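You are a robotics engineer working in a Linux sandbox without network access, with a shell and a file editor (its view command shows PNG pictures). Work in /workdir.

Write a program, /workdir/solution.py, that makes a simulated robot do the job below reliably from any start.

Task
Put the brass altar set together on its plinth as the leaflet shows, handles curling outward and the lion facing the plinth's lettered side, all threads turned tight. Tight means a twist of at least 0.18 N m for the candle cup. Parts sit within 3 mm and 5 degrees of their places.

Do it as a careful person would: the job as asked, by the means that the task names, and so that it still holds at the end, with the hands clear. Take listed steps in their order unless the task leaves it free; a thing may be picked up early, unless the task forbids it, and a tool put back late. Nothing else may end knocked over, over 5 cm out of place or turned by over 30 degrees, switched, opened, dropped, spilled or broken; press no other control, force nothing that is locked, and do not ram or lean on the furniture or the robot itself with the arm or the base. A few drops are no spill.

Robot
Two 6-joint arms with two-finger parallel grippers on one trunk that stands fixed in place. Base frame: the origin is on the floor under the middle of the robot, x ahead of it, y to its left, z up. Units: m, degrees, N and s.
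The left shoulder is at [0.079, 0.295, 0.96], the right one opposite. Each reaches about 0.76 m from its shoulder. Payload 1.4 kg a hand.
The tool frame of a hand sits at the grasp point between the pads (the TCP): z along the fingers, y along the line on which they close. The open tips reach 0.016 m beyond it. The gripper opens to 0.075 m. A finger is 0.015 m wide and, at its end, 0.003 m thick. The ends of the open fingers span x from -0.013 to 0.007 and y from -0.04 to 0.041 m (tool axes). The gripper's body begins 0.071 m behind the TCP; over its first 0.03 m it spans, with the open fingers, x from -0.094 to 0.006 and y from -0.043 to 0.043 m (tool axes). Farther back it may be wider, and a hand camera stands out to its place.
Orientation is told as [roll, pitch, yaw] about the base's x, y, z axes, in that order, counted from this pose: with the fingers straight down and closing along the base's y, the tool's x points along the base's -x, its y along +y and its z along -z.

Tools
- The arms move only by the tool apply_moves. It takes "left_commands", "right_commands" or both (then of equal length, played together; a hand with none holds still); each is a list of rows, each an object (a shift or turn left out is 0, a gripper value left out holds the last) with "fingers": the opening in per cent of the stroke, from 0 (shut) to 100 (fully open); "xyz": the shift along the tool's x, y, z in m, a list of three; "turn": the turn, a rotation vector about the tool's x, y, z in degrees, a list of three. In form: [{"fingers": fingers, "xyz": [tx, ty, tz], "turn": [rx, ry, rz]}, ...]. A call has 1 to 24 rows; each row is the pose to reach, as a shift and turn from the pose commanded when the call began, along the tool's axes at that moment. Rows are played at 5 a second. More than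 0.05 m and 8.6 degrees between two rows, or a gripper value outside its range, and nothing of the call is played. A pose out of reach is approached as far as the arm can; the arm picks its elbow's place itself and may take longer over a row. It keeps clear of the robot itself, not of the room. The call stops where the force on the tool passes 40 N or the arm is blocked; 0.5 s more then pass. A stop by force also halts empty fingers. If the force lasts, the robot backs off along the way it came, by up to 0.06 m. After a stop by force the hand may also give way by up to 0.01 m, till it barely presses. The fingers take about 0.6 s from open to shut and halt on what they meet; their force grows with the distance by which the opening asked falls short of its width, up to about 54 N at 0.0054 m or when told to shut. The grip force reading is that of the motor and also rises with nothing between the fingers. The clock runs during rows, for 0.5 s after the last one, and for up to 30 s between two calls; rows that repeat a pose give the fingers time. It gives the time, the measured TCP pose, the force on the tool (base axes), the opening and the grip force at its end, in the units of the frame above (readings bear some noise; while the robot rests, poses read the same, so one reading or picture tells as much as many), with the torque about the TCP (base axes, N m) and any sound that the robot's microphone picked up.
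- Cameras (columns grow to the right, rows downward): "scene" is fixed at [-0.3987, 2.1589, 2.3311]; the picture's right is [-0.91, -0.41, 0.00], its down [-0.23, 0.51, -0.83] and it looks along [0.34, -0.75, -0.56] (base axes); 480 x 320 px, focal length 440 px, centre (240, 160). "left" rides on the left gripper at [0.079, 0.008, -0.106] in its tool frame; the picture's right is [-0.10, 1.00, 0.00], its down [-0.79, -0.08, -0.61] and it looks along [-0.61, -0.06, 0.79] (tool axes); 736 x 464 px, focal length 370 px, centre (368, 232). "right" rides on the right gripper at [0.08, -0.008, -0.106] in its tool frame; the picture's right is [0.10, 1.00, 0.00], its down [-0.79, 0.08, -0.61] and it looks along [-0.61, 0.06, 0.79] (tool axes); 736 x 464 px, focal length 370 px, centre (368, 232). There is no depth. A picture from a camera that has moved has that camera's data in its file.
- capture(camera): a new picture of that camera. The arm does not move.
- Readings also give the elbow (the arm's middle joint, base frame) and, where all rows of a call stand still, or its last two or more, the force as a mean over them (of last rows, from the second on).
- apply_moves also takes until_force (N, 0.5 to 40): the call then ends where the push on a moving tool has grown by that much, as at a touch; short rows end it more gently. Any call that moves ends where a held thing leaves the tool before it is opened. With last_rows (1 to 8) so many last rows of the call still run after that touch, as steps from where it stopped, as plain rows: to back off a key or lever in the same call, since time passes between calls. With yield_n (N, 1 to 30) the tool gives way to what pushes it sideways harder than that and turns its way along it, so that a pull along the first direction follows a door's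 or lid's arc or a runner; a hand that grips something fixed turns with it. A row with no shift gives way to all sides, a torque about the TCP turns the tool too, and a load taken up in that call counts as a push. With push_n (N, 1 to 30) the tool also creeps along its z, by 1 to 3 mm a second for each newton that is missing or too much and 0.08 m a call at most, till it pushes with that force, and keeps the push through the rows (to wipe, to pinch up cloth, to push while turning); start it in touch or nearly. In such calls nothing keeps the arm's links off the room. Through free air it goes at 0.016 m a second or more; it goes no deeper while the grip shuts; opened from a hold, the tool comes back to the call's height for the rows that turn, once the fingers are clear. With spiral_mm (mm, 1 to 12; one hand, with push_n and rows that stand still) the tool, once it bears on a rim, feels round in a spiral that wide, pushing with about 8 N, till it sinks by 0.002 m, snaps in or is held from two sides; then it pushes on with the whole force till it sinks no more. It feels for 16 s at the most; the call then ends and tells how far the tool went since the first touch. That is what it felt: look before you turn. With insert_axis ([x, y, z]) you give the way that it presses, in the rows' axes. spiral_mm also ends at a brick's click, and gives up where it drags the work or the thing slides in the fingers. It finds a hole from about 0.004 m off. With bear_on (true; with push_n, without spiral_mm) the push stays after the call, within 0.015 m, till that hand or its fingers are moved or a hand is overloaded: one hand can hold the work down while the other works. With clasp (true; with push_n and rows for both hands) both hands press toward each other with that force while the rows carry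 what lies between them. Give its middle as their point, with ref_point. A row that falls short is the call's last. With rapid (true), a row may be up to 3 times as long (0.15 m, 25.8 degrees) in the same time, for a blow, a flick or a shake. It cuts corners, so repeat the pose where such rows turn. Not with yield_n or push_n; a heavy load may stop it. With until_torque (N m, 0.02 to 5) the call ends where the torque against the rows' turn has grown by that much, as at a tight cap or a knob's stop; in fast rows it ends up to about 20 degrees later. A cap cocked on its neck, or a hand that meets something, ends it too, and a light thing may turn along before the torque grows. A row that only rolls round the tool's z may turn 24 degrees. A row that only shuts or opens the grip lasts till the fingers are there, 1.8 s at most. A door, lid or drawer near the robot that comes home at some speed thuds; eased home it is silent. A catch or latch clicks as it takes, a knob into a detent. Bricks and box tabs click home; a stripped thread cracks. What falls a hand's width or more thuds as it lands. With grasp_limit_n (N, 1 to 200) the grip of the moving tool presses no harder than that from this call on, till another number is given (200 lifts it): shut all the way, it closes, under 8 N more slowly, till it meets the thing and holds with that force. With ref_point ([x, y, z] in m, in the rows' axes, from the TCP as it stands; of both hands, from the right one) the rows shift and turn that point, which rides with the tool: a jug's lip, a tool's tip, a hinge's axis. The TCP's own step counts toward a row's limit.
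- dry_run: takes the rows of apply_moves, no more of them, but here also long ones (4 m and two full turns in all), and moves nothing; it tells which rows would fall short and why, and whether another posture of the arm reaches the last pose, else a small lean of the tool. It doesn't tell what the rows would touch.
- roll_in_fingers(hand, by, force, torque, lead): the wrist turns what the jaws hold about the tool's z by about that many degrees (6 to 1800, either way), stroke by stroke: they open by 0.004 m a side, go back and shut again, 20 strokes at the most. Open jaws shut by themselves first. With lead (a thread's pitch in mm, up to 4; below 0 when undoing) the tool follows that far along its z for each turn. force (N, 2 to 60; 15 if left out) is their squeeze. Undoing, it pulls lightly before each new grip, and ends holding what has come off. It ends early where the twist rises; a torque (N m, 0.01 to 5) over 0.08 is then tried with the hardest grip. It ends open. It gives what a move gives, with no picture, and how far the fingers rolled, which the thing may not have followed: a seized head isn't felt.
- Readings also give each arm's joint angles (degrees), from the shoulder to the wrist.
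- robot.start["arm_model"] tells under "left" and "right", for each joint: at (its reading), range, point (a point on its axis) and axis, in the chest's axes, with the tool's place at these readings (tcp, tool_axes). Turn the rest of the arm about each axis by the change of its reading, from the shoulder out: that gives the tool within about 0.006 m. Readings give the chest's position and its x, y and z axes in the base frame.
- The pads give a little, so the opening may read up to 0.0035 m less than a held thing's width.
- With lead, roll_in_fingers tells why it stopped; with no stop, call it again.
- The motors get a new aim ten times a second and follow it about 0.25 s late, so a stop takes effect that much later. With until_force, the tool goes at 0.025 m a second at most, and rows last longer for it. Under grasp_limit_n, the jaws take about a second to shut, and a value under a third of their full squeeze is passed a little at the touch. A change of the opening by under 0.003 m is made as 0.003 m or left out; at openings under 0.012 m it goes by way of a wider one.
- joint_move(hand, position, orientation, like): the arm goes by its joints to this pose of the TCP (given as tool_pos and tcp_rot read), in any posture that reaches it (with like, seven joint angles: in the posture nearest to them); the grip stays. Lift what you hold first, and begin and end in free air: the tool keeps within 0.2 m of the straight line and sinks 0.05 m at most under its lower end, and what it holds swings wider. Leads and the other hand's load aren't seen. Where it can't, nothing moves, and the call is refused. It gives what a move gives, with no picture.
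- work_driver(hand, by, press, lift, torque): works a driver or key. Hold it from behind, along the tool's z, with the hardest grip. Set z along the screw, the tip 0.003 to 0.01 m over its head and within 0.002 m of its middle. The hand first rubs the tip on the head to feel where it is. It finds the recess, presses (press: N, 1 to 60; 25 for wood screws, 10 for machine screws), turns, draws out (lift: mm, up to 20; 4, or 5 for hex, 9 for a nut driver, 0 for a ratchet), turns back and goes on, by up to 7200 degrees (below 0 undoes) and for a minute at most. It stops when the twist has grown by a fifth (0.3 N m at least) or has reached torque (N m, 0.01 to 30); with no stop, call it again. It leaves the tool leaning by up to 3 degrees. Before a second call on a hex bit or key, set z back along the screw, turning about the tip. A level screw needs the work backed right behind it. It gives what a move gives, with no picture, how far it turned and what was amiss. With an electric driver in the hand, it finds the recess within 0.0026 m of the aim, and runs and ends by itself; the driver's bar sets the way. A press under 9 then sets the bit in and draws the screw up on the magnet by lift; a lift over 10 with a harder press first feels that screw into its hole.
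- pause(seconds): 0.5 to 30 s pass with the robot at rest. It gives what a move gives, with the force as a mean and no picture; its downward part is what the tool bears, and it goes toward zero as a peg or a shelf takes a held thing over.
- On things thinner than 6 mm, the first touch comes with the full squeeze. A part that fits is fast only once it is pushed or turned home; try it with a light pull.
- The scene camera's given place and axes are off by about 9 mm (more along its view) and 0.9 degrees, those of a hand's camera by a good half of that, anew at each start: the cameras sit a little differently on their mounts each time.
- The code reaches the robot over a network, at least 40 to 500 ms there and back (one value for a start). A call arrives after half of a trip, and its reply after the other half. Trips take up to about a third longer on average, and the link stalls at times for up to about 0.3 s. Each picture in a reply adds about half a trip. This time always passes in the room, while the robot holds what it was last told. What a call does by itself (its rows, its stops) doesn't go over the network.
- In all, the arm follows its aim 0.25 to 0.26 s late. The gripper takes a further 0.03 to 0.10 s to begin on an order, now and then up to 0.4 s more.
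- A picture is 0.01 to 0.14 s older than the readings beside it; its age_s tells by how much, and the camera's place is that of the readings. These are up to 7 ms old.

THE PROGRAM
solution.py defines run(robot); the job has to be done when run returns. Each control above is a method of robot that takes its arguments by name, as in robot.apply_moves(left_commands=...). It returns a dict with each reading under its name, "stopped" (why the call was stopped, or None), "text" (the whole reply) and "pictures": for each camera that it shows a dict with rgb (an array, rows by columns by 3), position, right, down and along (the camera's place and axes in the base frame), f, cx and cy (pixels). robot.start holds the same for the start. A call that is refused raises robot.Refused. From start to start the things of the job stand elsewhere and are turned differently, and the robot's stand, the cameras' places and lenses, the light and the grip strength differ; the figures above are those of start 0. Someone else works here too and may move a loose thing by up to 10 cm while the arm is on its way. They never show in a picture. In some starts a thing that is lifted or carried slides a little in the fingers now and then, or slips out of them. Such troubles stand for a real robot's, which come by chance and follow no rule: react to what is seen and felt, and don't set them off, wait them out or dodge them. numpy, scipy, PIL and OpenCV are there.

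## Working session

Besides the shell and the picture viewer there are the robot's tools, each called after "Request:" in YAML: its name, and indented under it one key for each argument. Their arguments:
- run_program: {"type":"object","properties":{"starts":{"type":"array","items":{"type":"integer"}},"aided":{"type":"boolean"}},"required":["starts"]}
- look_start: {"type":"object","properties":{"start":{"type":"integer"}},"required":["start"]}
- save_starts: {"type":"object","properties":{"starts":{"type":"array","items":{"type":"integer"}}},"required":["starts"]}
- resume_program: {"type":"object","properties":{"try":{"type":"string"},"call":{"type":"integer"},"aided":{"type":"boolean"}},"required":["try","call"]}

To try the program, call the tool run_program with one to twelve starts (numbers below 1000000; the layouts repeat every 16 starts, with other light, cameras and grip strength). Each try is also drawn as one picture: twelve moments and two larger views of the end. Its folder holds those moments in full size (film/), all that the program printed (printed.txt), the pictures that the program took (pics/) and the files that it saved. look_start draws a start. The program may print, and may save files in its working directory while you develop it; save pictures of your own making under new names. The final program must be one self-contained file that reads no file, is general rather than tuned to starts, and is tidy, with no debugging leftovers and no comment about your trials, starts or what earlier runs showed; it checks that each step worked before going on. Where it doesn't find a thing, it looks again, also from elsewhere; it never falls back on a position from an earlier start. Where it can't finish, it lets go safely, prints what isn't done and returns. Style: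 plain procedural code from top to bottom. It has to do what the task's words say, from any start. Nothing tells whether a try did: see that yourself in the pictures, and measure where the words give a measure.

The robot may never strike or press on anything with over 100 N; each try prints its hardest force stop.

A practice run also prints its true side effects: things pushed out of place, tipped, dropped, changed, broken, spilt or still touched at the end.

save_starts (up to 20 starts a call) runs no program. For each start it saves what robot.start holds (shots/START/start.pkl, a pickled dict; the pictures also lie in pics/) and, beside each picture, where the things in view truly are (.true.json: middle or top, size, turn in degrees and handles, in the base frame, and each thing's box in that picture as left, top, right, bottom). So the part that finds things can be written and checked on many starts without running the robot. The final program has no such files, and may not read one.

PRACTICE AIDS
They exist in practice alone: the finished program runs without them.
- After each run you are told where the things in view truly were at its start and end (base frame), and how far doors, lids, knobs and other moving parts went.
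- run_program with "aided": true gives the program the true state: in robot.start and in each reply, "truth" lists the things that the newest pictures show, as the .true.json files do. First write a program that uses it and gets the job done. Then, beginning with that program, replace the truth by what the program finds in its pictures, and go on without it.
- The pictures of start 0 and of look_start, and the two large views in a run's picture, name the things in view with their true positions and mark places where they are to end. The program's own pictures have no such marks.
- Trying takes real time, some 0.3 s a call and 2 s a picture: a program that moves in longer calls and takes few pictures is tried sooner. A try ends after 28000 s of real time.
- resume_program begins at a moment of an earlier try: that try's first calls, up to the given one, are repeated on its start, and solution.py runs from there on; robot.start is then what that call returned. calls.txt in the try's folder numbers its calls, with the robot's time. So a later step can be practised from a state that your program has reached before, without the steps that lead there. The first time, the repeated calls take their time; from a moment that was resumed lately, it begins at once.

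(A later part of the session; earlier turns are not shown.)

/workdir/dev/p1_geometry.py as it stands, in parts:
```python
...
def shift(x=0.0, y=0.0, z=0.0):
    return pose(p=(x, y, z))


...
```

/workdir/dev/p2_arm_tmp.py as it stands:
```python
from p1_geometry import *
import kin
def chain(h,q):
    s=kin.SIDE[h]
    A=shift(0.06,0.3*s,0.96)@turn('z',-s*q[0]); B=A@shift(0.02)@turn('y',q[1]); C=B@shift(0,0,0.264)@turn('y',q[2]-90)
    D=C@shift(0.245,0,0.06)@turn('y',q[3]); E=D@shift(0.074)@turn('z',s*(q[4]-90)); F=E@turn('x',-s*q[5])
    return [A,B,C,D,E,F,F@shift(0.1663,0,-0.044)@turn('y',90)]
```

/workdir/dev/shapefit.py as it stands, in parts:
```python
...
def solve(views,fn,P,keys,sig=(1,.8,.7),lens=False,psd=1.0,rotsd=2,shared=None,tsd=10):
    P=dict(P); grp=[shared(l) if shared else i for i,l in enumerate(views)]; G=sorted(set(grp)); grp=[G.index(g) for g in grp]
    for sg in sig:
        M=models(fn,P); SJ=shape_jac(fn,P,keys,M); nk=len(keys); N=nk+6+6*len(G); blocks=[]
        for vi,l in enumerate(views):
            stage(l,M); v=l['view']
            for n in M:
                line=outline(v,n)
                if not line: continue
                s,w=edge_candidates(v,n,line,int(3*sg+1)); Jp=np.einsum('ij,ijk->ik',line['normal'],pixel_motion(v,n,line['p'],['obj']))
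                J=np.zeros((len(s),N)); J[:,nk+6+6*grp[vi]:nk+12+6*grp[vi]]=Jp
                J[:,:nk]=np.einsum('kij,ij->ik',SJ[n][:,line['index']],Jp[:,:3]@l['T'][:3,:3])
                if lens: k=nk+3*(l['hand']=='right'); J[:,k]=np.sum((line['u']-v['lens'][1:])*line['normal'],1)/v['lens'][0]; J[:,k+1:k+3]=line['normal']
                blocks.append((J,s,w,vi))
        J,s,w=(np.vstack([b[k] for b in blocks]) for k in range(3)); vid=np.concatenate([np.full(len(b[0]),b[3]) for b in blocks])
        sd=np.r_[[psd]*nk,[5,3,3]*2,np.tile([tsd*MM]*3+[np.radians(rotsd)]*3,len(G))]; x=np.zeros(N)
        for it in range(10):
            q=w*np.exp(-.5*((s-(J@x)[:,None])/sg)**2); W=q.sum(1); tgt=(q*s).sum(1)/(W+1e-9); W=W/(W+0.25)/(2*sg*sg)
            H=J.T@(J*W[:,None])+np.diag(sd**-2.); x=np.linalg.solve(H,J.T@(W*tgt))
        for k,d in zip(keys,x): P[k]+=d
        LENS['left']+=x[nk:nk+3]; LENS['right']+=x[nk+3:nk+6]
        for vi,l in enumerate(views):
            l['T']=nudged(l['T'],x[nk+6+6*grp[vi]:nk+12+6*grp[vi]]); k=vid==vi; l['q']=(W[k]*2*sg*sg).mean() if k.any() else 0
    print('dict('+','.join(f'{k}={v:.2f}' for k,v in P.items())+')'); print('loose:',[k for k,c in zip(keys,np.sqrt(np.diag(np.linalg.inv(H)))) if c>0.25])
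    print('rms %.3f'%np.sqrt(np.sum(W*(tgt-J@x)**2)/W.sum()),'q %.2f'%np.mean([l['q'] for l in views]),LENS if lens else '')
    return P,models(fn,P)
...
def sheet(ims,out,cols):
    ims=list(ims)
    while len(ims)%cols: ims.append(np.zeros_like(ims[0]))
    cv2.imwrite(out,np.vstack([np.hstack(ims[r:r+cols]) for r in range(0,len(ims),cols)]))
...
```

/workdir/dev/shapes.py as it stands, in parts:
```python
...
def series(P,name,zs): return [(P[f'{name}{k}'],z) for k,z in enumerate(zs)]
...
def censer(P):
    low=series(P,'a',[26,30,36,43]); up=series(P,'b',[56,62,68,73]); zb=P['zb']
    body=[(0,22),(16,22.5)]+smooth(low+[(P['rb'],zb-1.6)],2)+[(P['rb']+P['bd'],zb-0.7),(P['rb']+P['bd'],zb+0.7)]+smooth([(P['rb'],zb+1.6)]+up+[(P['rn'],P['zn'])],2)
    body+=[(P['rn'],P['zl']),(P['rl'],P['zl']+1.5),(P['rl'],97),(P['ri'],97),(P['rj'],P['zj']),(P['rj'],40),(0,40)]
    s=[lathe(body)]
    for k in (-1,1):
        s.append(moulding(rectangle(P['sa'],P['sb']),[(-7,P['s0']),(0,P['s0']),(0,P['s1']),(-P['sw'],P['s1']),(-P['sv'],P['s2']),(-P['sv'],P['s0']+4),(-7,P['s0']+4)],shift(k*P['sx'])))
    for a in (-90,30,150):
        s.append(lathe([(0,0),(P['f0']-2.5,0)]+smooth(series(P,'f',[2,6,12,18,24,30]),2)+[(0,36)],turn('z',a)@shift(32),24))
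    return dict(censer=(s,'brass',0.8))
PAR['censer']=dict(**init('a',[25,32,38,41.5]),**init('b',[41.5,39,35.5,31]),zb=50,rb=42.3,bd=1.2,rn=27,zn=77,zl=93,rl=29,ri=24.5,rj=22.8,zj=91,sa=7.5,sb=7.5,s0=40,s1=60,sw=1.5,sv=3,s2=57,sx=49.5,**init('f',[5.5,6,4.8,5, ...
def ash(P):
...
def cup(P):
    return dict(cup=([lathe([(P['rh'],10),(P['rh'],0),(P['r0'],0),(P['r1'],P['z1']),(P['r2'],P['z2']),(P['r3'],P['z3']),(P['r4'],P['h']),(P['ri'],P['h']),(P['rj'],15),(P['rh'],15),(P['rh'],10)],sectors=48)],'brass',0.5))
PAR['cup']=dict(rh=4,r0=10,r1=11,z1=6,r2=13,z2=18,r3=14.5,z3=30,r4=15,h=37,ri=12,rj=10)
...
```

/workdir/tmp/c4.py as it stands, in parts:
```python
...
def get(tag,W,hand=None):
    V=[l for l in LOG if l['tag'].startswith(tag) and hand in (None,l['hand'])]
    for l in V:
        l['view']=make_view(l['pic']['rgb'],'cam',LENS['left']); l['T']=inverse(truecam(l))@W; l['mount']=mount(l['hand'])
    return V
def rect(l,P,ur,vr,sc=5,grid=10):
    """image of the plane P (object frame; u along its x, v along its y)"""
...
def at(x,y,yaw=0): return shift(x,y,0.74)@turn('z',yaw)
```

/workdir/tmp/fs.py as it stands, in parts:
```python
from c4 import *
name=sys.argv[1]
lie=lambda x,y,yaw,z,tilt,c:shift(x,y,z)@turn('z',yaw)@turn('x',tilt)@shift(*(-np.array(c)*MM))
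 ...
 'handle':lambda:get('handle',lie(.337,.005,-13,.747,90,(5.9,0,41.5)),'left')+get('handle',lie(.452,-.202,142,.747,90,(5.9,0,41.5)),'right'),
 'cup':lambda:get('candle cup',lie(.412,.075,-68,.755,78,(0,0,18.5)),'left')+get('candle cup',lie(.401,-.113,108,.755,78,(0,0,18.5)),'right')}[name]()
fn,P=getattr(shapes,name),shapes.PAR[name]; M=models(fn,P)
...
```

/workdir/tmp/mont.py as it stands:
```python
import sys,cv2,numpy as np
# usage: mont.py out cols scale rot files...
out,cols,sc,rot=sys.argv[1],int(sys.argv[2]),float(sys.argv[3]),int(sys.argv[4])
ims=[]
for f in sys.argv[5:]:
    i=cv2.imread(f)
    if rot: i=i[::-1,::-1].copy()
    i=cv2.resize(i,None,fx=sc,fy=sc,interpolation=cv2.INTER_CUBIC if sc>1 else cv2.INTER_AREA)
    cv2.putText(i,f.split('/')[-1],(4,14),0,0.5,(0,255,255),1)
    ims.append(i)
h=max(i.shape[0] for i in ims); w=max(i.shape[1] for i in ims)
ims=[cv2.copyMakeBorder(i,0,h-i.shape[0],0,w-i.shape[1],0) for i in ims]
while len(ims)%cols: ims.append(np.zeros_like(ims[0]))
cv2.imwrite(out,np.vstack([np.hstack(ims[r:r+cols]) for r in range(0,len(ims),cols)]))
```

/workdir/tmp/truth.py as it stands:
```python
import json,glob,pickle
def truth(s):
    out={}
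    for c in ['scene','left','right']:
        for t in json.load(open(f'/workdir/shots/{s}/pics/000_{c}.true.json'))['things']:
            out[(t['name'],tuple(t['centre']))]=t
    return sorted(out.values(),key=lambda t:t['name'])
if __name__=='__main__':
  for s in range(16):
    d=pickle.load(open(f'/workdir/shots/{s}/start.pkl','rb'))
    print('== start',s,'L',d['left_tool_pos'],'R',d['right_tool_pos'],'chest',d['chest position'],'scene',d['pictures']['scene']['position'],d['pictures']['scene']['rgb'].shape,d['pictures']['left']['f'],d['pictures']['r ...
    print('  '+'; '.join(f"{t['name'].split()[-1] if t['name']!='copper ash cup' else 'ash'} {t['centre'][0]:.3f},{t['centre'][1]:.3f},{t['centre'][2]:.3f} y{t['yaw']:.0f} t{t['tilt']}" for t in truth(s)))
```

View /workdir/tmp/m_censer.png

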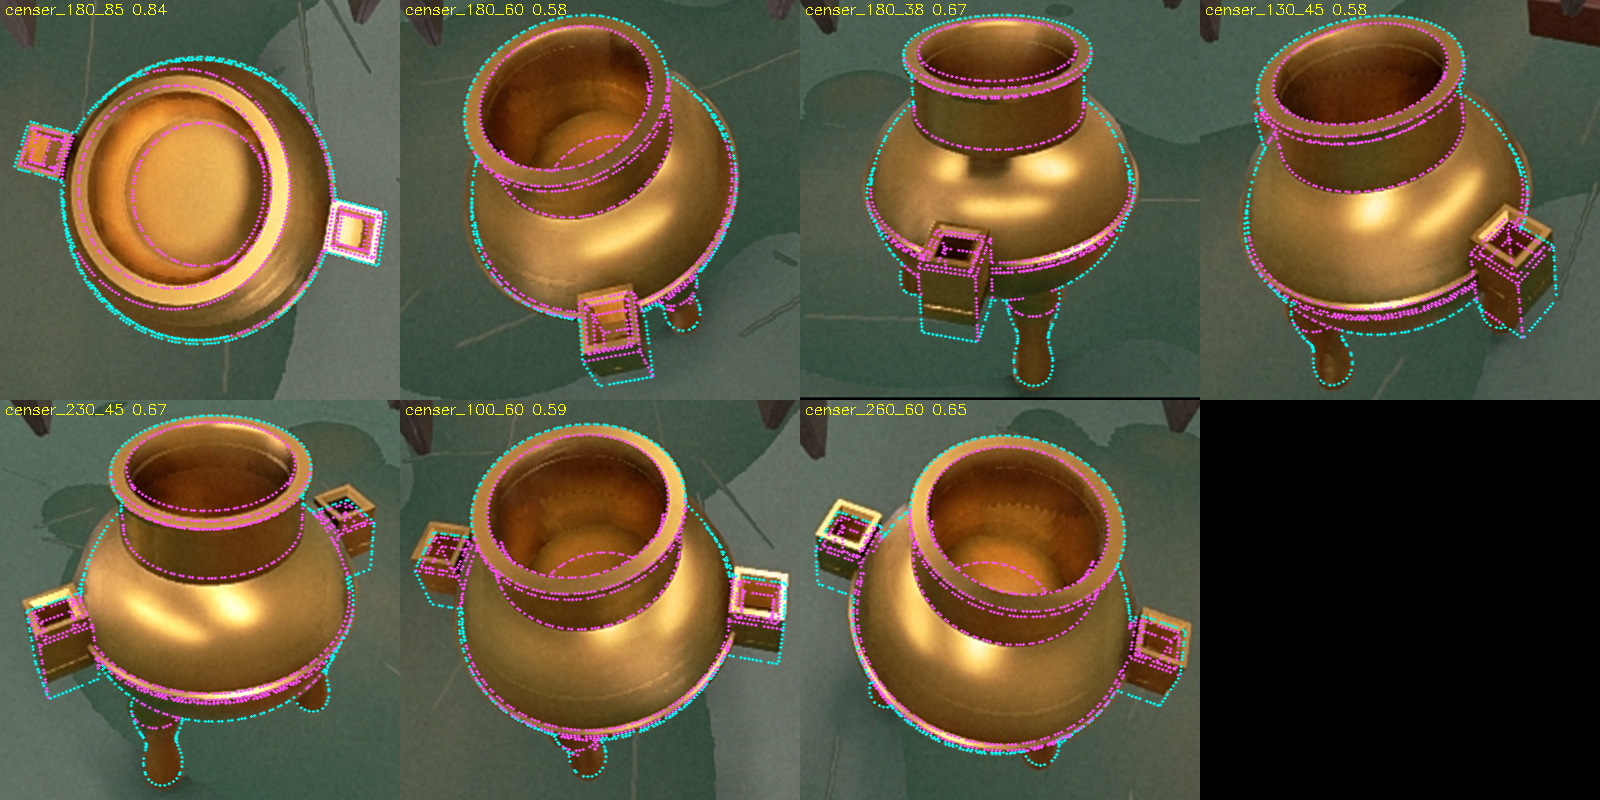

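View /workdir/tmp/m_cup.png

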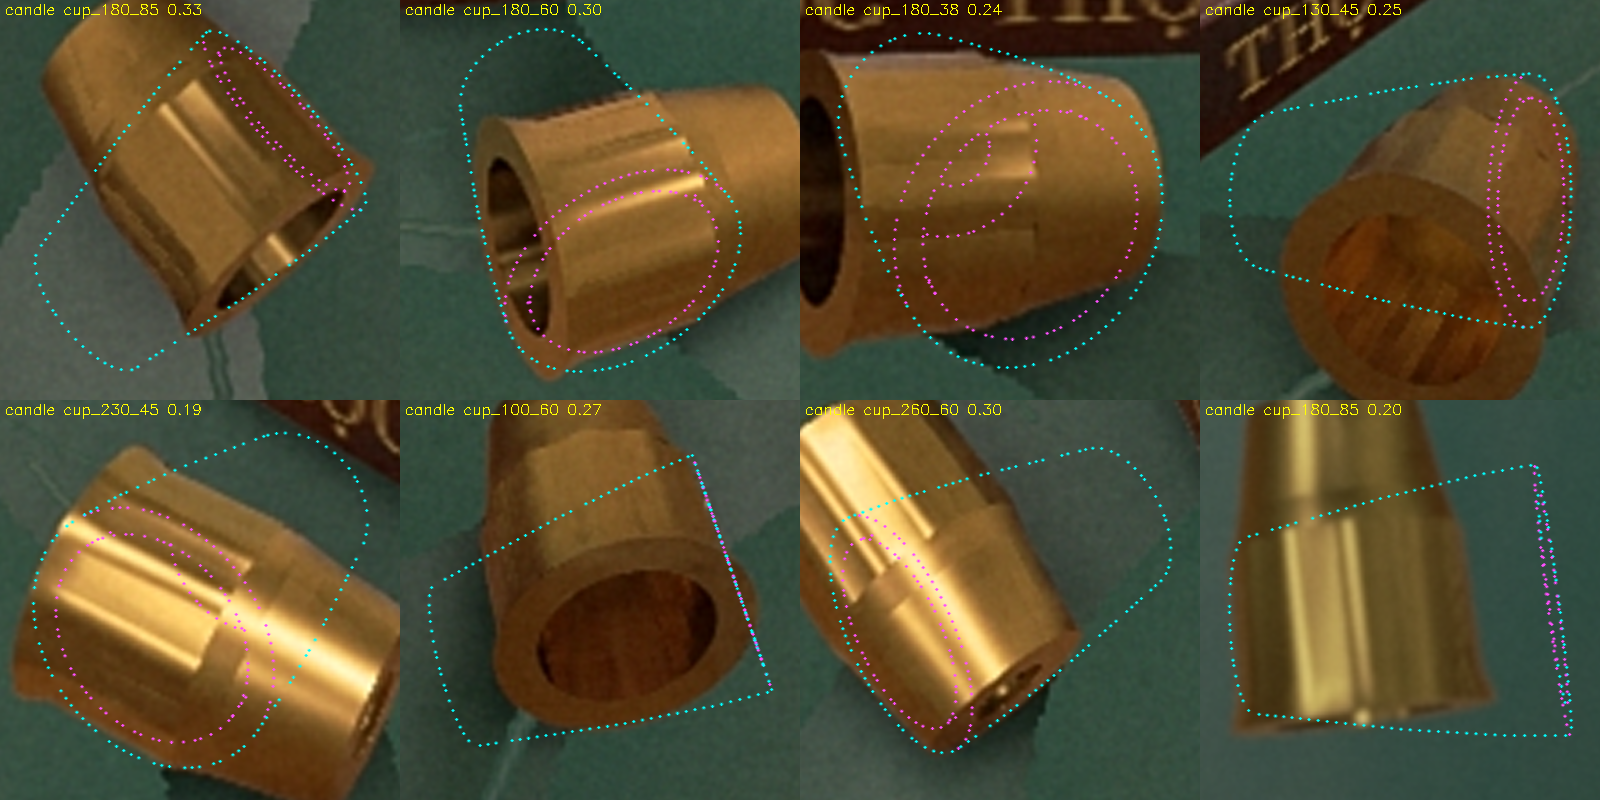

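```bash
cd /workdir && sed -i 's/s0=40,s1=60,sw=1.5,sv=3,s2=57/s0=46,s1=65,sw=1.5,sv=3,s2=62/; s/zb=50,rb=42.3,bd=1.2,rn=27,zn=77/zb=50,rb=42.5,bd=1.2,rn=27,zn=76/' dev/shapes.py && python3 - <<'E'
s=open('tmp/fs.py').read()
s=s.replace("lie(.412,.075,-68,.755,78","lie(.412,.075,YAW[0],.755,82").replace("lie(.401,-.113,108,.755,78","lie(.401,-.113,YAW[1],.755,82").replace("name=sys.argv[1]","name=sys.argv[1]; YAW=(-158,18)")
open('tmp/fs.py','w').write(s)
E
sed -i "s/PAR\['cup'\]=.*/PAR['cup']=dict(rh=4,r0=10,r1=13,z1=14,r2=13.5,z2=18,r3=13.8,z3=33,r4=15,h=37,ri=10.5,rj=10)/" dev/shapes.py
(python3 tmp/fs.py censer 3 a0; python3 tmp/fs.py stick 3 h) > tmp/o1.txt 2>&1 & (python3 tmp/fs.py cup 2 h; python3 tmp/fs.py ash 3 h;python3 tmp/fs.py handle 3) > tmp/o2.txt 2>&1; wait; cat tmp/o1.txt tmp/o2.txt | grep -v loose | cut -c1-420; python3 tmp/mont.py tmp/m.png 1 0.9 0 tmp/m_censer.png tmp/m_cup.png
```

```text
dict(a0=25.00,a1=30.60,a2=37.37,a3=41.10,b0=43.25,b1=41.86,b2=37.57,b3=31.10,zb=53.57,rb=44.33,bd=0.29,rn=27.77,zn=77.18,zl=95.27,rl=29.24,ri=24.52,rj=25.00,zj=91.53,sa=7.29,sb=7.24,s0=47.24,s1=65.73,sw=1.86,sv=2.69,s2=62.83,sx=49.61,f0=6.32,f1=5.89,f2=5.16,f3=4.98,f4=6.11,f5=8.58)
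rms 0.459 q 0.73 
dict(a0=25.00,a1=29.51,a2=37.17,a3=41.25,b0=43.58,b1=42.03,b2=35.28,b3=31.49,zb=53.97,rb=43.54,bd=1.16,rn=27.80,zn=77.26,zl=95.43,rl=29.17,ri=24.63,rj=24.79,zj=91.31,sa=7.40,sb=7.38,s0=47.52,s1=65.80,sw=1.72,sv=3.09,s2=62.56,sx=49.66,f0=6.31,f1=6.00,f2=5.08,f3=5.03,f4=5.92,f5=8.39)
rms 0.309 q 0.67 
dict(a0=25.00,a1=28.49,a2=36.74,a3=41.17,b0=43.40,b1=42.07,b2=34.59,b3=32.00,zb=54.15,rb=43.59,bd=0.99,rn=27.76,zn=77.36,zl=95.43,rl=29.11,ri=24.57,rj=24.74,zj=91.18,sa=7.39,sb=7.37,s0=47.66,s1=65.91,sw=1.72,sv=3.08,s2=62.55,sx=49.54,f0=6.18,f1=6.00,f2=5.23,f3=5.00,f4=5.80,f5=8.25)
rms 0.327 q 0.67 
[[0.9, -4.1, 1.5], [0.1, -3.5, 1.4], [0.4, -2.9, -0.7], [1.7, -4.1, -0.5], [0.9, -4.7, 0.5], [1.3, -3.9, 1.0], [1.1, -4.0, -0.1]]
dict(w=24.64,h0=7.47,c=1.82,h1=10.00,d0=21.37,d1=20.75,d2=16.45,d3=12.80,zd=28.07,n=5.43,zn=35.97,b0=8.56,b1=11.10,b2=12.32,b3=12.47,b4=10.48,b5=8.51,b6=7.75,b7=7.58,r1=8.34,z1=94.63,r2=11.94,z2=99.49,z3=104.28,rs=3.82,h=131.00,cs=0.81)
rms 0.559 q 0.67 
dict(w=24.73,h0=7.36,c=1.63,h1=10.63,d0=21.57,d1=20.60,d2=17.00,d3=12.71,zd=28.41,n=5.90,zn=36.62,b0=8.39,b1=11.20,b2=12.27,b3=12.55,b4=10.48,b5=8.47,b6=7.77,b7=7.64,r1=8.66,z1=94.99,r2=11.95,z2=99.56,z3=104.27,rs=3.90,h=131.00,cs=1.00)
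rms 0.431 q 0.61 
dict(w=24.77,h0=7.31,c=1.60,h1=10.68,d0=21.49,d1=20.71,d2=17.13,d3=12.49,zd=28.51,n=6.38,zn=37.14,b0=8.45,b1=11.25,b2=12.33,b3=12.59,b4=10.51,b5=8.50,b6=7.81,b7=7.57,r1=8.81,z1=95.09,r2=12.00,z2=99.50,z3=104.21,rs=3.92,h=131.00,cs=1.00)
rms 0.427 q 0.61 
[[1.6, 4.2, -3.8], [0.7, 5.5, -2.5], [1.8, 4.0, -3.3], [3.5, 5.1, -5.0], [3.9, 6.2, -4.5], [1.5, 4.8, -3.3], [3.4, 5.7, -3.9]]
dict(rh=3.94,r0=10.84,r1=13.52,z1=13.83,r2=14.53,z2=18.24,r3=14.62,z3=32.91,r4=15.76,h=37.00,ri=10.59,rj=9.68)
rms 0.569 q 0.74 
dict(rh=4.87,r0=11.12,r1=13.58,z1=13.92,r2=14.66,z2=18.20,r3=14.78,z3=32.89,r4=15.94,h=37.00,ri=10.77,rj=8.95)
rms 0.366 q 0.71 
[[-1.1, 3.6, 1.1], [-0.1, 1.6, 0.2], [-0.3, 0.7, 0.3], [-0.8, 1.0, 1.2], [-0.3, 0.9, -0.7], [-1.5, 1.5, 1.0], [-1.4, 0.6, 0.4], [-4.4, -0.7, 0.4], [-3.2, -2.8, -1.6], [-2.6, -2.2, 0.4], [-3.6, -2.9, -0.6], [-1.8, -2.3, 0.1], [-4.7, -3.4, 0.9], [-2.2, -3.5, -0.9]]
dict(r0=22.31,c=2.68,z1=34.04,r1=28.85,h=46.00,ri=20.63,rj=19.72,zj=42.25)
rms 0.322 q 0.70 
dict(r0=22.33,c=2.71,z1=34.00,r1=28.89,h=46.00,ri=20.74,rj=19.52,zj=42.05)
rms 0.243 q 0.67 
dict(r0=22.35,c=2.69,z1=33.99,r1=28.93,h=46.00,ri=20.76,rj=19.57,zj=42.15)
rms 0.243 q 0.67 
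[[-0.3, 1.9, 2.5], [-0.0, 0.6, 0.5], [0.1, 1.5, -0.0], [0.2, 1.2, -0.4], [0.6, 1.2, 0.0], [-0.1, 0.6, 0.4], [0.2, 2.1, 0.0]]
dict(ox0=-4.07,ox1=-2.88,ox2=-9.69,ox3=-8.53,ox4=0.62,ox5=14.83,oz0=14.81,oz1=29.85,oz2=48.06,oz3=65.18,oz4=79.69,oz5=83.04,ix0=4.11,ix1=3.36,ix2=-3.45,ix3=-2.29,ix4=4.66,ix5=15.90,iz0=14.82,iz1=29.86,iz2=47.91,iz3=62.89,iz4=74.37,iz5=76.97,w=7.01,cw=7.58,cr=5.62,cx=15.58,cz=77.10,ta=4.07,tb=4.03,tc=0.84,td=1.23)
rms 0.397 q 0.71 
dict(ox0=-4.06,ox1=-2.90,ox2=-9.71,ox3=-8.57,ox4=0.58,ox5=14.66,oz0=15.12,oz1=30.09,oz2=48.24,oz3=65.29,oz4=79.80,oz5=83.16,ix0=4.14,ix1=3.35,ix2=-3.46,ix3=-2.25,ix4=4.67,ix5=15.79,iz0=15.02,iz1=30.05,iz2=48.16,iz3=63.19,iz4=74.40,iz5=77.42,w=7.00,cw=7.54,cr=5.58,cx=15.57,cz=77.15,ta=4.09,tb=3.98,tc=0.92,td=1.51)
rms 0.294 q 0.68 
dict(ox0=-4.06,ox1=-2.91,ox2=-9.74,ox3=-8.59,ox4=0.56,ox5=14.67,oz0=15.13,oz1=30.12,oz2=48.30,oz3=65.36,oz4=79.87,oz5=83.24,ix0=4.15,ix1=3.35,ix2=-3.48,ix3=-2.27,ix4=4.65,ix5=15.76,iz0=15.05,iz1=30.09,iz2=48.23,iz3=63.25,iz4=74.46,iz5=77.51,w=7.01,cw=7.55,cr=5.58,cx=15.56,cz=77.23,ta=4.10,tb=3.98,tc=0.91,td=1.51)
rms 0.295 q 0.68 
[[-0.4, 2.8, 1.8], [2.3, 1.7, 0.3], [2.3, 1.5, 1.3], [2.3, 1.1, 1.3], [1.4, 2.3, -0.7], [1.9, 1.0, 1.1], [0.2, 1.1, -1.2], [1.5, -3.5, -3.3], [0.7, -2.7, -4.2], [-0.7, -3.1, -3.1], [0.8, -3.8, -4.4], [-0.3, -3.1, -3.2], [0.8, -4.1, -4.8], [1.7, -4.2, -1.7]]
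```

View /workdir/tmp/m.png

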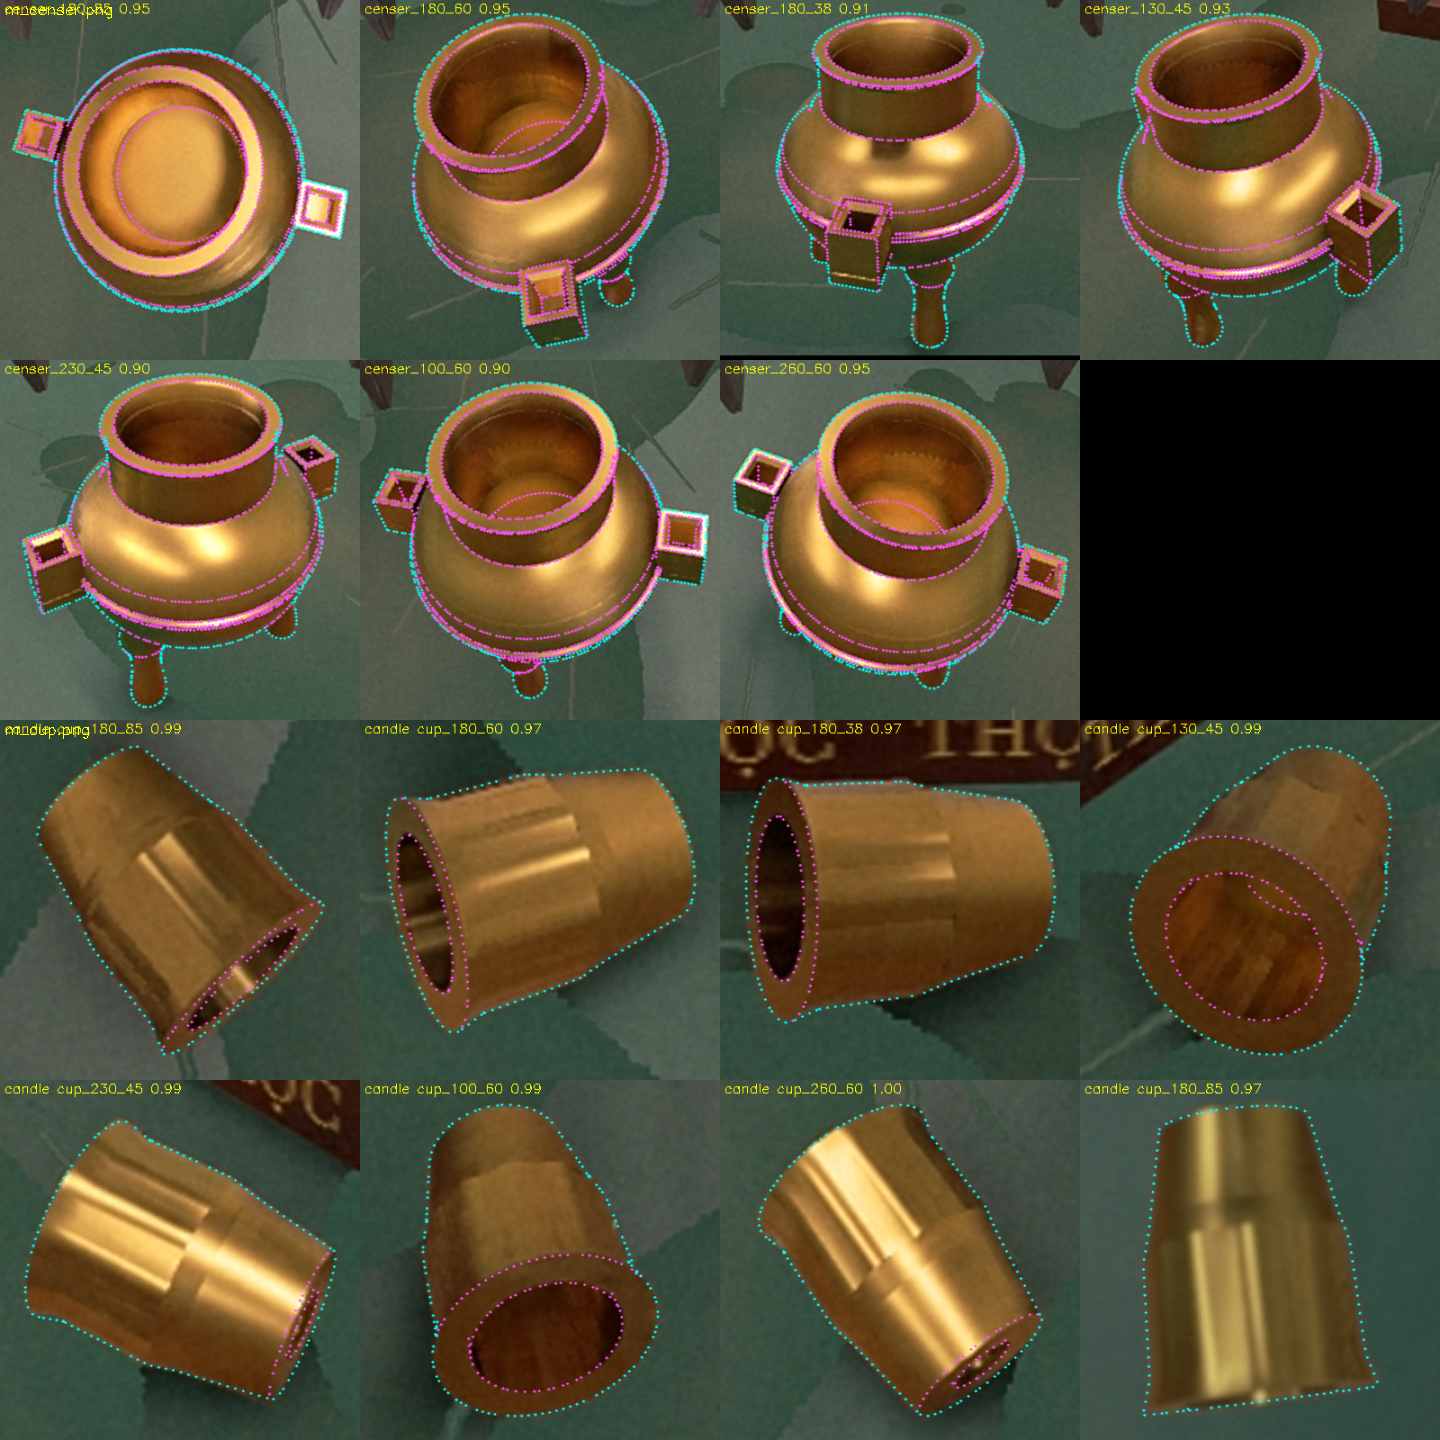

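```bash
cd /workdir && cat > tmp/store.py <<'E'
import sys,pickle,re
s=open('/workdir/dev/shapes.py').read()
for n in sys.argv[1:]:
    P=pickle.load(open(f'/workdir/tmp/P_{n}.pkl','rb'))
    s=re.sub(r"PAR\['%s'\]=dict\(.*?\)\n(?=def |$)"%n,"PAR['%s']=dict("%n+','.join(f'{k}={v:.2f}' for k,v in P.items())+")\n",s,flags=re.S)
open('/workdir/dev/shapes.py','w').write(s)
E
python3 tmp/store.py censer stick cup ash handle; sed -i 's/,82,/,78,/g' tmp/fs.py
python3 - <<'E'
s=open('/workdir/dev/shapes.py').read()
s=s.replace("up=series(P,'b',[56,62,68,73])","up=series(P,'b',[63,70])").replace("b0=43.40,b1=42.07,b2=34.59,b3=32.00","b0=41,b1=35.8").replace("low=series(P,'a',[26,30,36,43])","low=series(P,'a',[26,31,38,46])").replace("a1=28.49,a2=36.74,a3=41.17","a1=32,a2=38,a3=42")
s=s.replace("(P['rj'],P['zj']),(P['rj'],40),(0,40)]","(P['rj'],P['zj']),(P['rj'],P['zf']),(0,P['zf'])]").replace("rj=24.74,zj=91.18","rj=23.3,zj=91,zf=46")
s=s.replace("(P['rj'],15),(P['rh'],15),(P['rh'],10)]","(P['ri'],P['zf']),(P['rh'],P['zf']),(P['rh'],10)]").replace("rj=8.95","zf=17")
open('/workdir/dev/shapes.py','w').write(s)
E
(python3 tmp/fs.py censer 3 a0,rj; python3 tmp/fs.py pan 3 h;python3 tmp/fs.py cup 2 h) > tmp/o1.txt 2>&1 & (python3 tmp/fs.py lid 3 pr,z0) > tmp/o2.txt 2>&1; wait; cat tmp/o1.txt tmp/o2.txt | grep -v loose | grep -B2 '^\[' | cut -c1-720; python3 - <<'E'
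import cv2,numpy as np
I=lambda n:cv2.imread(f'/workdir/tmp/m_{n}.png')
cv2.imwrite('/workdir/tmp/m.png',np.vstack([I('lid'),I('pan')[:400],I('stick')[:400]]))
E
```

```text
dict(a0=25.00,a1=30.56,a2=38.16,a3=41.93,b0=41.03,b1=36.82,zb=53.77,rb=44.15,bd=0.27,rn=27.63,zn=77.48,zl=95.46,rl=28.94,ri=24.43,rj=23.30,zj=93.67,zf=51.45,sa=7.35,sb=7.34,s0=47.83,s1=66.00,sw=1.72,sv=3.09,s2=62.44,sx=49.29,f0=6.04,f1=5.92,f2=5.25,f3=4.92,f4=5.70,f5=8.05)
rms 0.304 q 0.65 
[[0.7, -4.0, 2.5], [0.4, -3.4, 2.1], [1.1, -2.8, -0.3], [2.3, -4.5, 0.1], [1.2, -3.9, 1.1], [1.5, -4.2, 1.7], [1.0, -3.6, 0.6]]
--
dict(rh=4.10,r0=30.00,r=35.96,z0=5.93,z1=7.20,r2=25.82,z2=1.90,rb=11.88,h=16.00)
rms 0.322 q 0.62 
[[-3.2, -4.9, -4.8], [-2.3, -2.5, -4.9], [-0.8, -4.5, -4.6]]
--
dict(rh=5.04,r0=11.33,r1=13.55,z1=13.73,r2=14.67,z2=17.89,r3=14.78,z3=32.80,r4=15.84,h=37.00,ri=10.69,zf=17.33)
rms 0.283 q 0.72 
[[-1.1, 3.1, 1.2], [-0.4, 2.1, 0.2], [-0.6, 1.4, 0.4], [-0.8, 1.8, 1.6], [-0.3, 1.8, -0.5], [-1.5, 2.1, 1.2], [-1.4, 1.4, 0.5], [-4.4, -2.7, -0.1], [-3.2, -1.9, -1.2], [-2.0, -1.7, 0.7], [-3.5, -2.4, -0.5], [-1.6, -1.6, -0.1], [-4.7, -2.5, 0.8], [-2.1, -2.7, -1.2]]
--
dict(pr=18.50,z0=8.00,r=28.84,z1=10.89,d0=26.69,d1=23.54,d2=16.92,pe=13.93,ze=26.34,zp=26.34,heady=-4.58,headz=54.18,headr=8.40,muzy=-12.60,muzz=52.37,muzr=4.81,chesty=-2.85,chestz=39.46,chestr=8.06,chestl=8.58,chestt=-0.05,rumpy=4.69,rumpz=33.04,rumpr=8.61,rumpl=9.95,taily=13.88,tailz=44.15,tailr=3.36,taill=8.88,tailt=5.12,earx=7.51,eary=-2.86,earz=61.27,earr=1.50,earl=3.06,legx=5.06,legy=-9.14,legz=33.26,legr=2.47,legl=8.47,pawx=7.59,pawy=0.94,pawz=30.02,pawr=0.10,pawl=4.83,manea=7.97,maney=1.08,manez=52.20,maner=2.72,manes=10.32)
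rms 0.319 q 0.65 
[[0.6, -2.9, 1.6], [0.2, -2.0, 0.4], [0.0, -1.4, -0.6], [0.5, -2.0, -0.2], [-0.5, -2.2, 0.2], [0.2, -2.8, 0.4], [0.2, -1.5, 0.0]]
```

View /workdir/tmp/m.png

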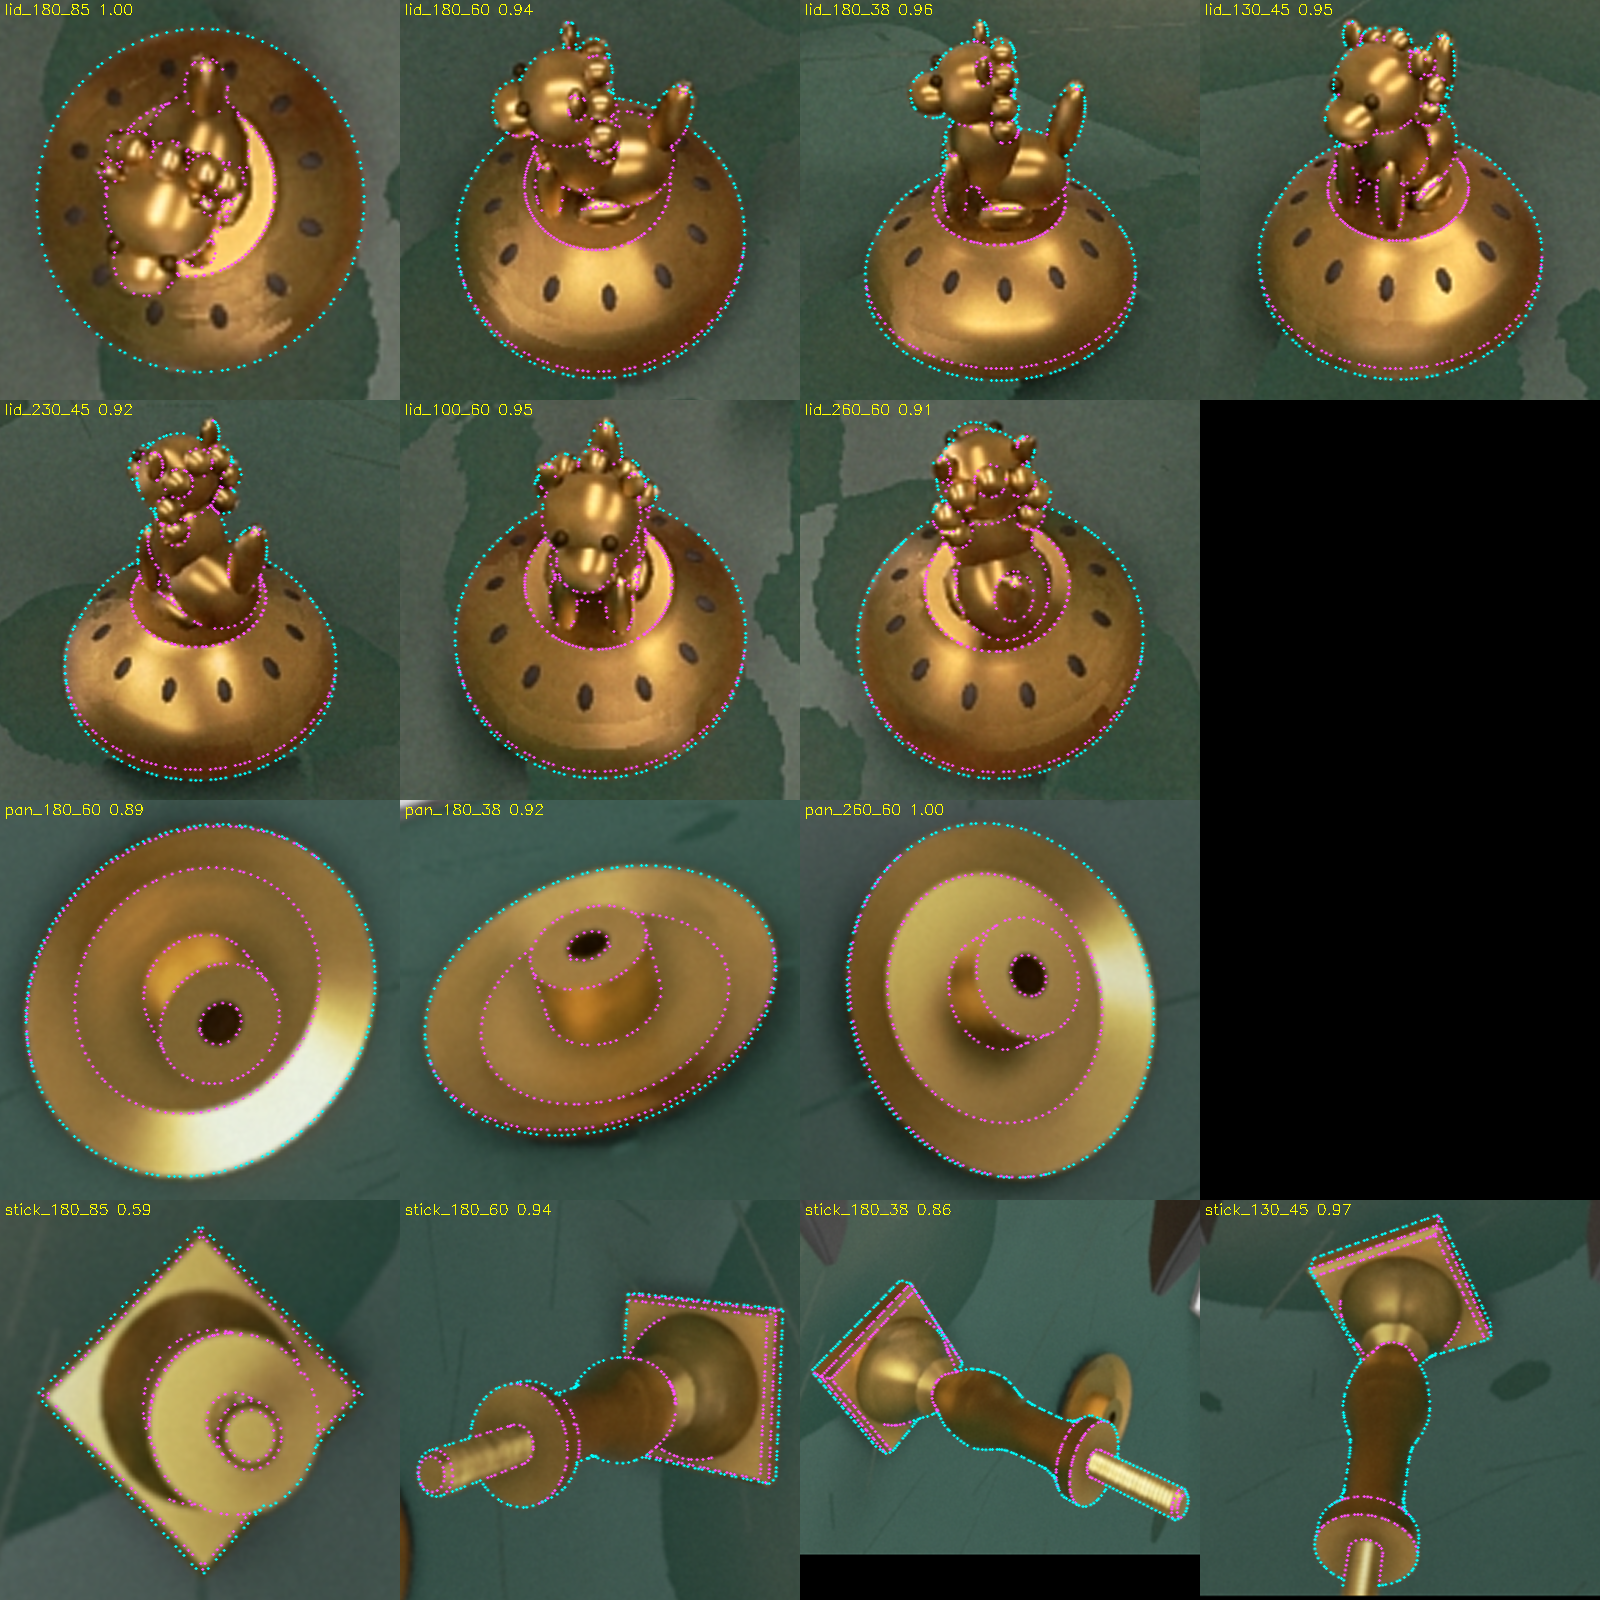

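```bash
cd /workdir && python3 tmp/store.py censer pan cup lid; cat > tmp/a.py <<'E'
from c4 import *
V=get('block',at(.345,.14,-89))
ims=[rect(V[k],shift(0,0,z*MM),(-75,75),(-35,35),6,10) for k,z in ((0,16),(2,16),(3,16),(4,16),(0,0),(2,0))]
sheet(ims,'tmp/m.png',2)
E
python3 tmp/a.py; python3 tmp/truth.py | grep -v == | sed 's/candlestick/stick/g; s/,0\.[78][0-9]* y/ y/g; s/ t[0-9]*//g'
```

```text
  stick 0.612,-0.145 y-150; stick 0.518,-0.218 y90; censer 0.651,0.491 y-75; cup 0.359,0.375 y-83; cup 0.743,0.092 y85; ash 0.366,0.229 y-4; handle 0.533,0.549 y-100; handle 0.446,0.278 y55; pan 0.501,-0.122 y55; pan 0.397,0.007 y-169; lid 0.491,0.389 y-2; plinth 0.576,0.152 y-89
  stick 0.702,-0.013 y-130; stick 0.703,-0.190 y5; censer 0.631,0.504 y140; cup 0.459,0.120 y176; cup 0.447,0.352 y156; ash 0.362,0.434 y94; handle 0.460,0.216 y50; handle 0.352,0.346 y-129; pan 0.447,-0.090 y-89; pan 0.423,0.014 y24; lid 0.454,0.470 y132; plinth 0.555,0.200 y-90
  stick 0.662,-0.047 y53; stick 0.723,-0.246 y-12; censer 0.597,0.304 y-102; cup 0.465,0.241 y86; cup 0.476,-0.206 y34; ash 0.698,0.071 y158; handle 0.368,0.083 y157; handle 0.402,-0.097 y-102; pan 0.579,-0.316 y-99; pan 0.469,-0.306 y-19; lid 0.486,0.383 y-107; plinth 0.528,0.021 y-90
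  stick 0.543,-0.332 y-116; stick 0.637,-0.192 y137; censer 0.659,0.326 y-81; cup 0.614,0.209 y34; cup 0.390,0.057 y-165; ash 0.510,0.418 y-8; handle 0.402,0.211 y-169; handle 0.649,0.107 y111; pan 0.358,-0.043 y-135; pan 0.489,-0.153 y-23; lid 0.364,0.343 y-114; plinth 0.505,0.150 y-90
  stick 0.544,-0.147 y108; stick 0.534,-0.312 y158; censer 0.539,0.453 y167; cup 0.412,0.075 y-68; cup 0.401,-0.113 y108; ash 0.332,0.264 y176; handle 0.337,0.005 y-13; handle 0.452,-0.202 y142; pan 0.681,-0.011 y-126; pan 0.698,-0.289 y59; lid 0.386,0.364 y-177; plinth 0.513,0.109 y-89
  stick 0.697,-0.050 y10; stick 0.708,0.078 y-117; censer 0.532,0.377 y-17; cup 0.654,-0.134 y77; cup 0.560,-0.372 y62; ash 0.430,0.523 y133; handle 0.409,-0.027 y59; handle 0.412,0.060 y98; pan 0.388,-0.275 y-180; pan 0.534,-0.261 y-10; lid 0.412,0.359 y-166; plinth 0.533,0.098 y-89
  stick 0.666,-0.132 y-152; stick 0.621,-0.238 y10; censer 0.707,0.246 y42; cup 0.447,0.174 y37; cup 0.463,0.269 y8; ash 0.426,0.348 y47; handle 0.633,0.454 y-50; handle 0.410,-0.073 y175; pan 0.516,-0.314 y91; pan 0.500,-0.143 y118; lid 0.401,0.480 y133; plinth 0.555,0.150 y-90
  stick 0.612,-0.173 y24; stick 0.604,-0.334 y-141; censer 0.484,0.435 y-174; cup 0.404,0.080 y166; cup 0.524,-0.226 y140; ash 0.320,0.285 y-56; handle 0.561,0.336 y-62; handle 0.380,-0.008 y133; pan 0.378,-0.159 y6; pan 0.399,-0.436 y-165; lid 0.416,0.289 y-161; plinth 0.625,0.071 y-105
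  stick 0.629,0.006 y-154; stick 0.534,-0.117 y93; censer 0.554,0.508 y-140; cup 0.595,0.246 y102; cup 0.292,0.071 y61; ash 0.273,0.394 y53; handle 0.307,0.318 y-144; handle 0.273,0.498 y-6; pan 0.300,-0.111 y82; pan 0.440,-0.054 y18; lid 0.351,0.520 y126; plinth 0.436,0.210 y-98
  stick 0.594,-0.188 y-156; stick 0.484,-0.255 y-22; censer 0.607,0.400 y-177; cup 0.325,-0.094 y-62; cup 0.380,0.195 y-175; ash 0.619,0.107 y-102; handle 0.341,0.325 y78; handle 0.603,0.203 y-118; pan 0.630,-0.039 y81; pan 0.547,-0.411 y-69; lid 0.417,0.418 y163; plinth 0.480,0.063 y-88
  stick 0.695,-0.157 y-12; stick 0.629,-0.248 y93; censer 0.495,0.489 y163; cup 0.600,-0.006 y162; cup 0.471,-0.089 y-155; ash 0.391,0.302 y23; handle 0.404,0.005 y27; handle 0.302,0.005 y100; pan 0.375,-0.150 y23; pan 0.434,-0.331 y-54; leaflet 0.732,0.245 y-90; lid 0.379,0.390 y-82; plinth 0.505,0.150 y-90
  stick 0.600,-0.128 y10; censer 0.664,0.507 y155; cup 0.321,0.286 y54; cup 0.495,-0.104 y4; ash 0.339,0.346 y91; handle 0.331,0.033 y-131; handle 0.362,0.434 y-153; pan 0.653,0.156 y173; pan 0.441,-0.222 y22; lid 0.507,0.465 y-171; plinth 0.478,0.179 y-85
  stick 0.578,-0.273 y-6; stick 0.318,-0.288 y174; censer 0.553,0.438 y51; cup 0.613,0.153 y-95; cup 0.331,-0.044 y-79; ash 0.354,0.301 y-13; handle 0.270,0.301 y2; handle 0.336,0.430 y46; pan 0.330,-0.191 y-48; pan 0.583,-0.157 y83; lid 0.612,0.310 y89; plinth 0.466,0.085 y-90
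  stick 0.680,-0.048 y113; stick 0.568,-0.203 y-76; censer 0.596,0.453 y121; cup 0.424,0.036 y-20; cup 0.398,0.250 y-124; ash 0.433,0.343 y-165; handle 0.362,0.104 y-172; handle 0.572,-0.116 y-103; pan 0.414,-0.156 y58; pan 0.484,-0.322 y72; lid 0.676,0.198 y71; plinth 0.554,0.119 y-89
  stick 0.571,-0.034 y-77; stick 0.434,-0.199 y113; censer 0.687,0.551 y150; cup 0.344,0.130 y130; cup 0.354,-0.133 y-90; ash 0.669,0.269 y162; handle 0.411,0.280 y170; handle 0.363,0.020 y41; pan 0.658,0.095 y154; pan 0.450,-0.087 y-147; lid 0.504,0.451 y103; plinth 0.505,0.200 y-90
  stick 0.536,-0.212 y149; stick 0.495,-0.316 y14; censer 0.691,0.412 y-91; cup 0.602,0.035 y99; cup 0.381,-0.088 y77; ash 0.359,0.339 y4; handle 0.468,-0.093 y64; handle 0.609,0.164 y0; pan 0.396,-0.194 y18; pan 0.353,0.016 y112; lid 0.530,0.493 y65; plinth 0.499,0.133 y-90
```

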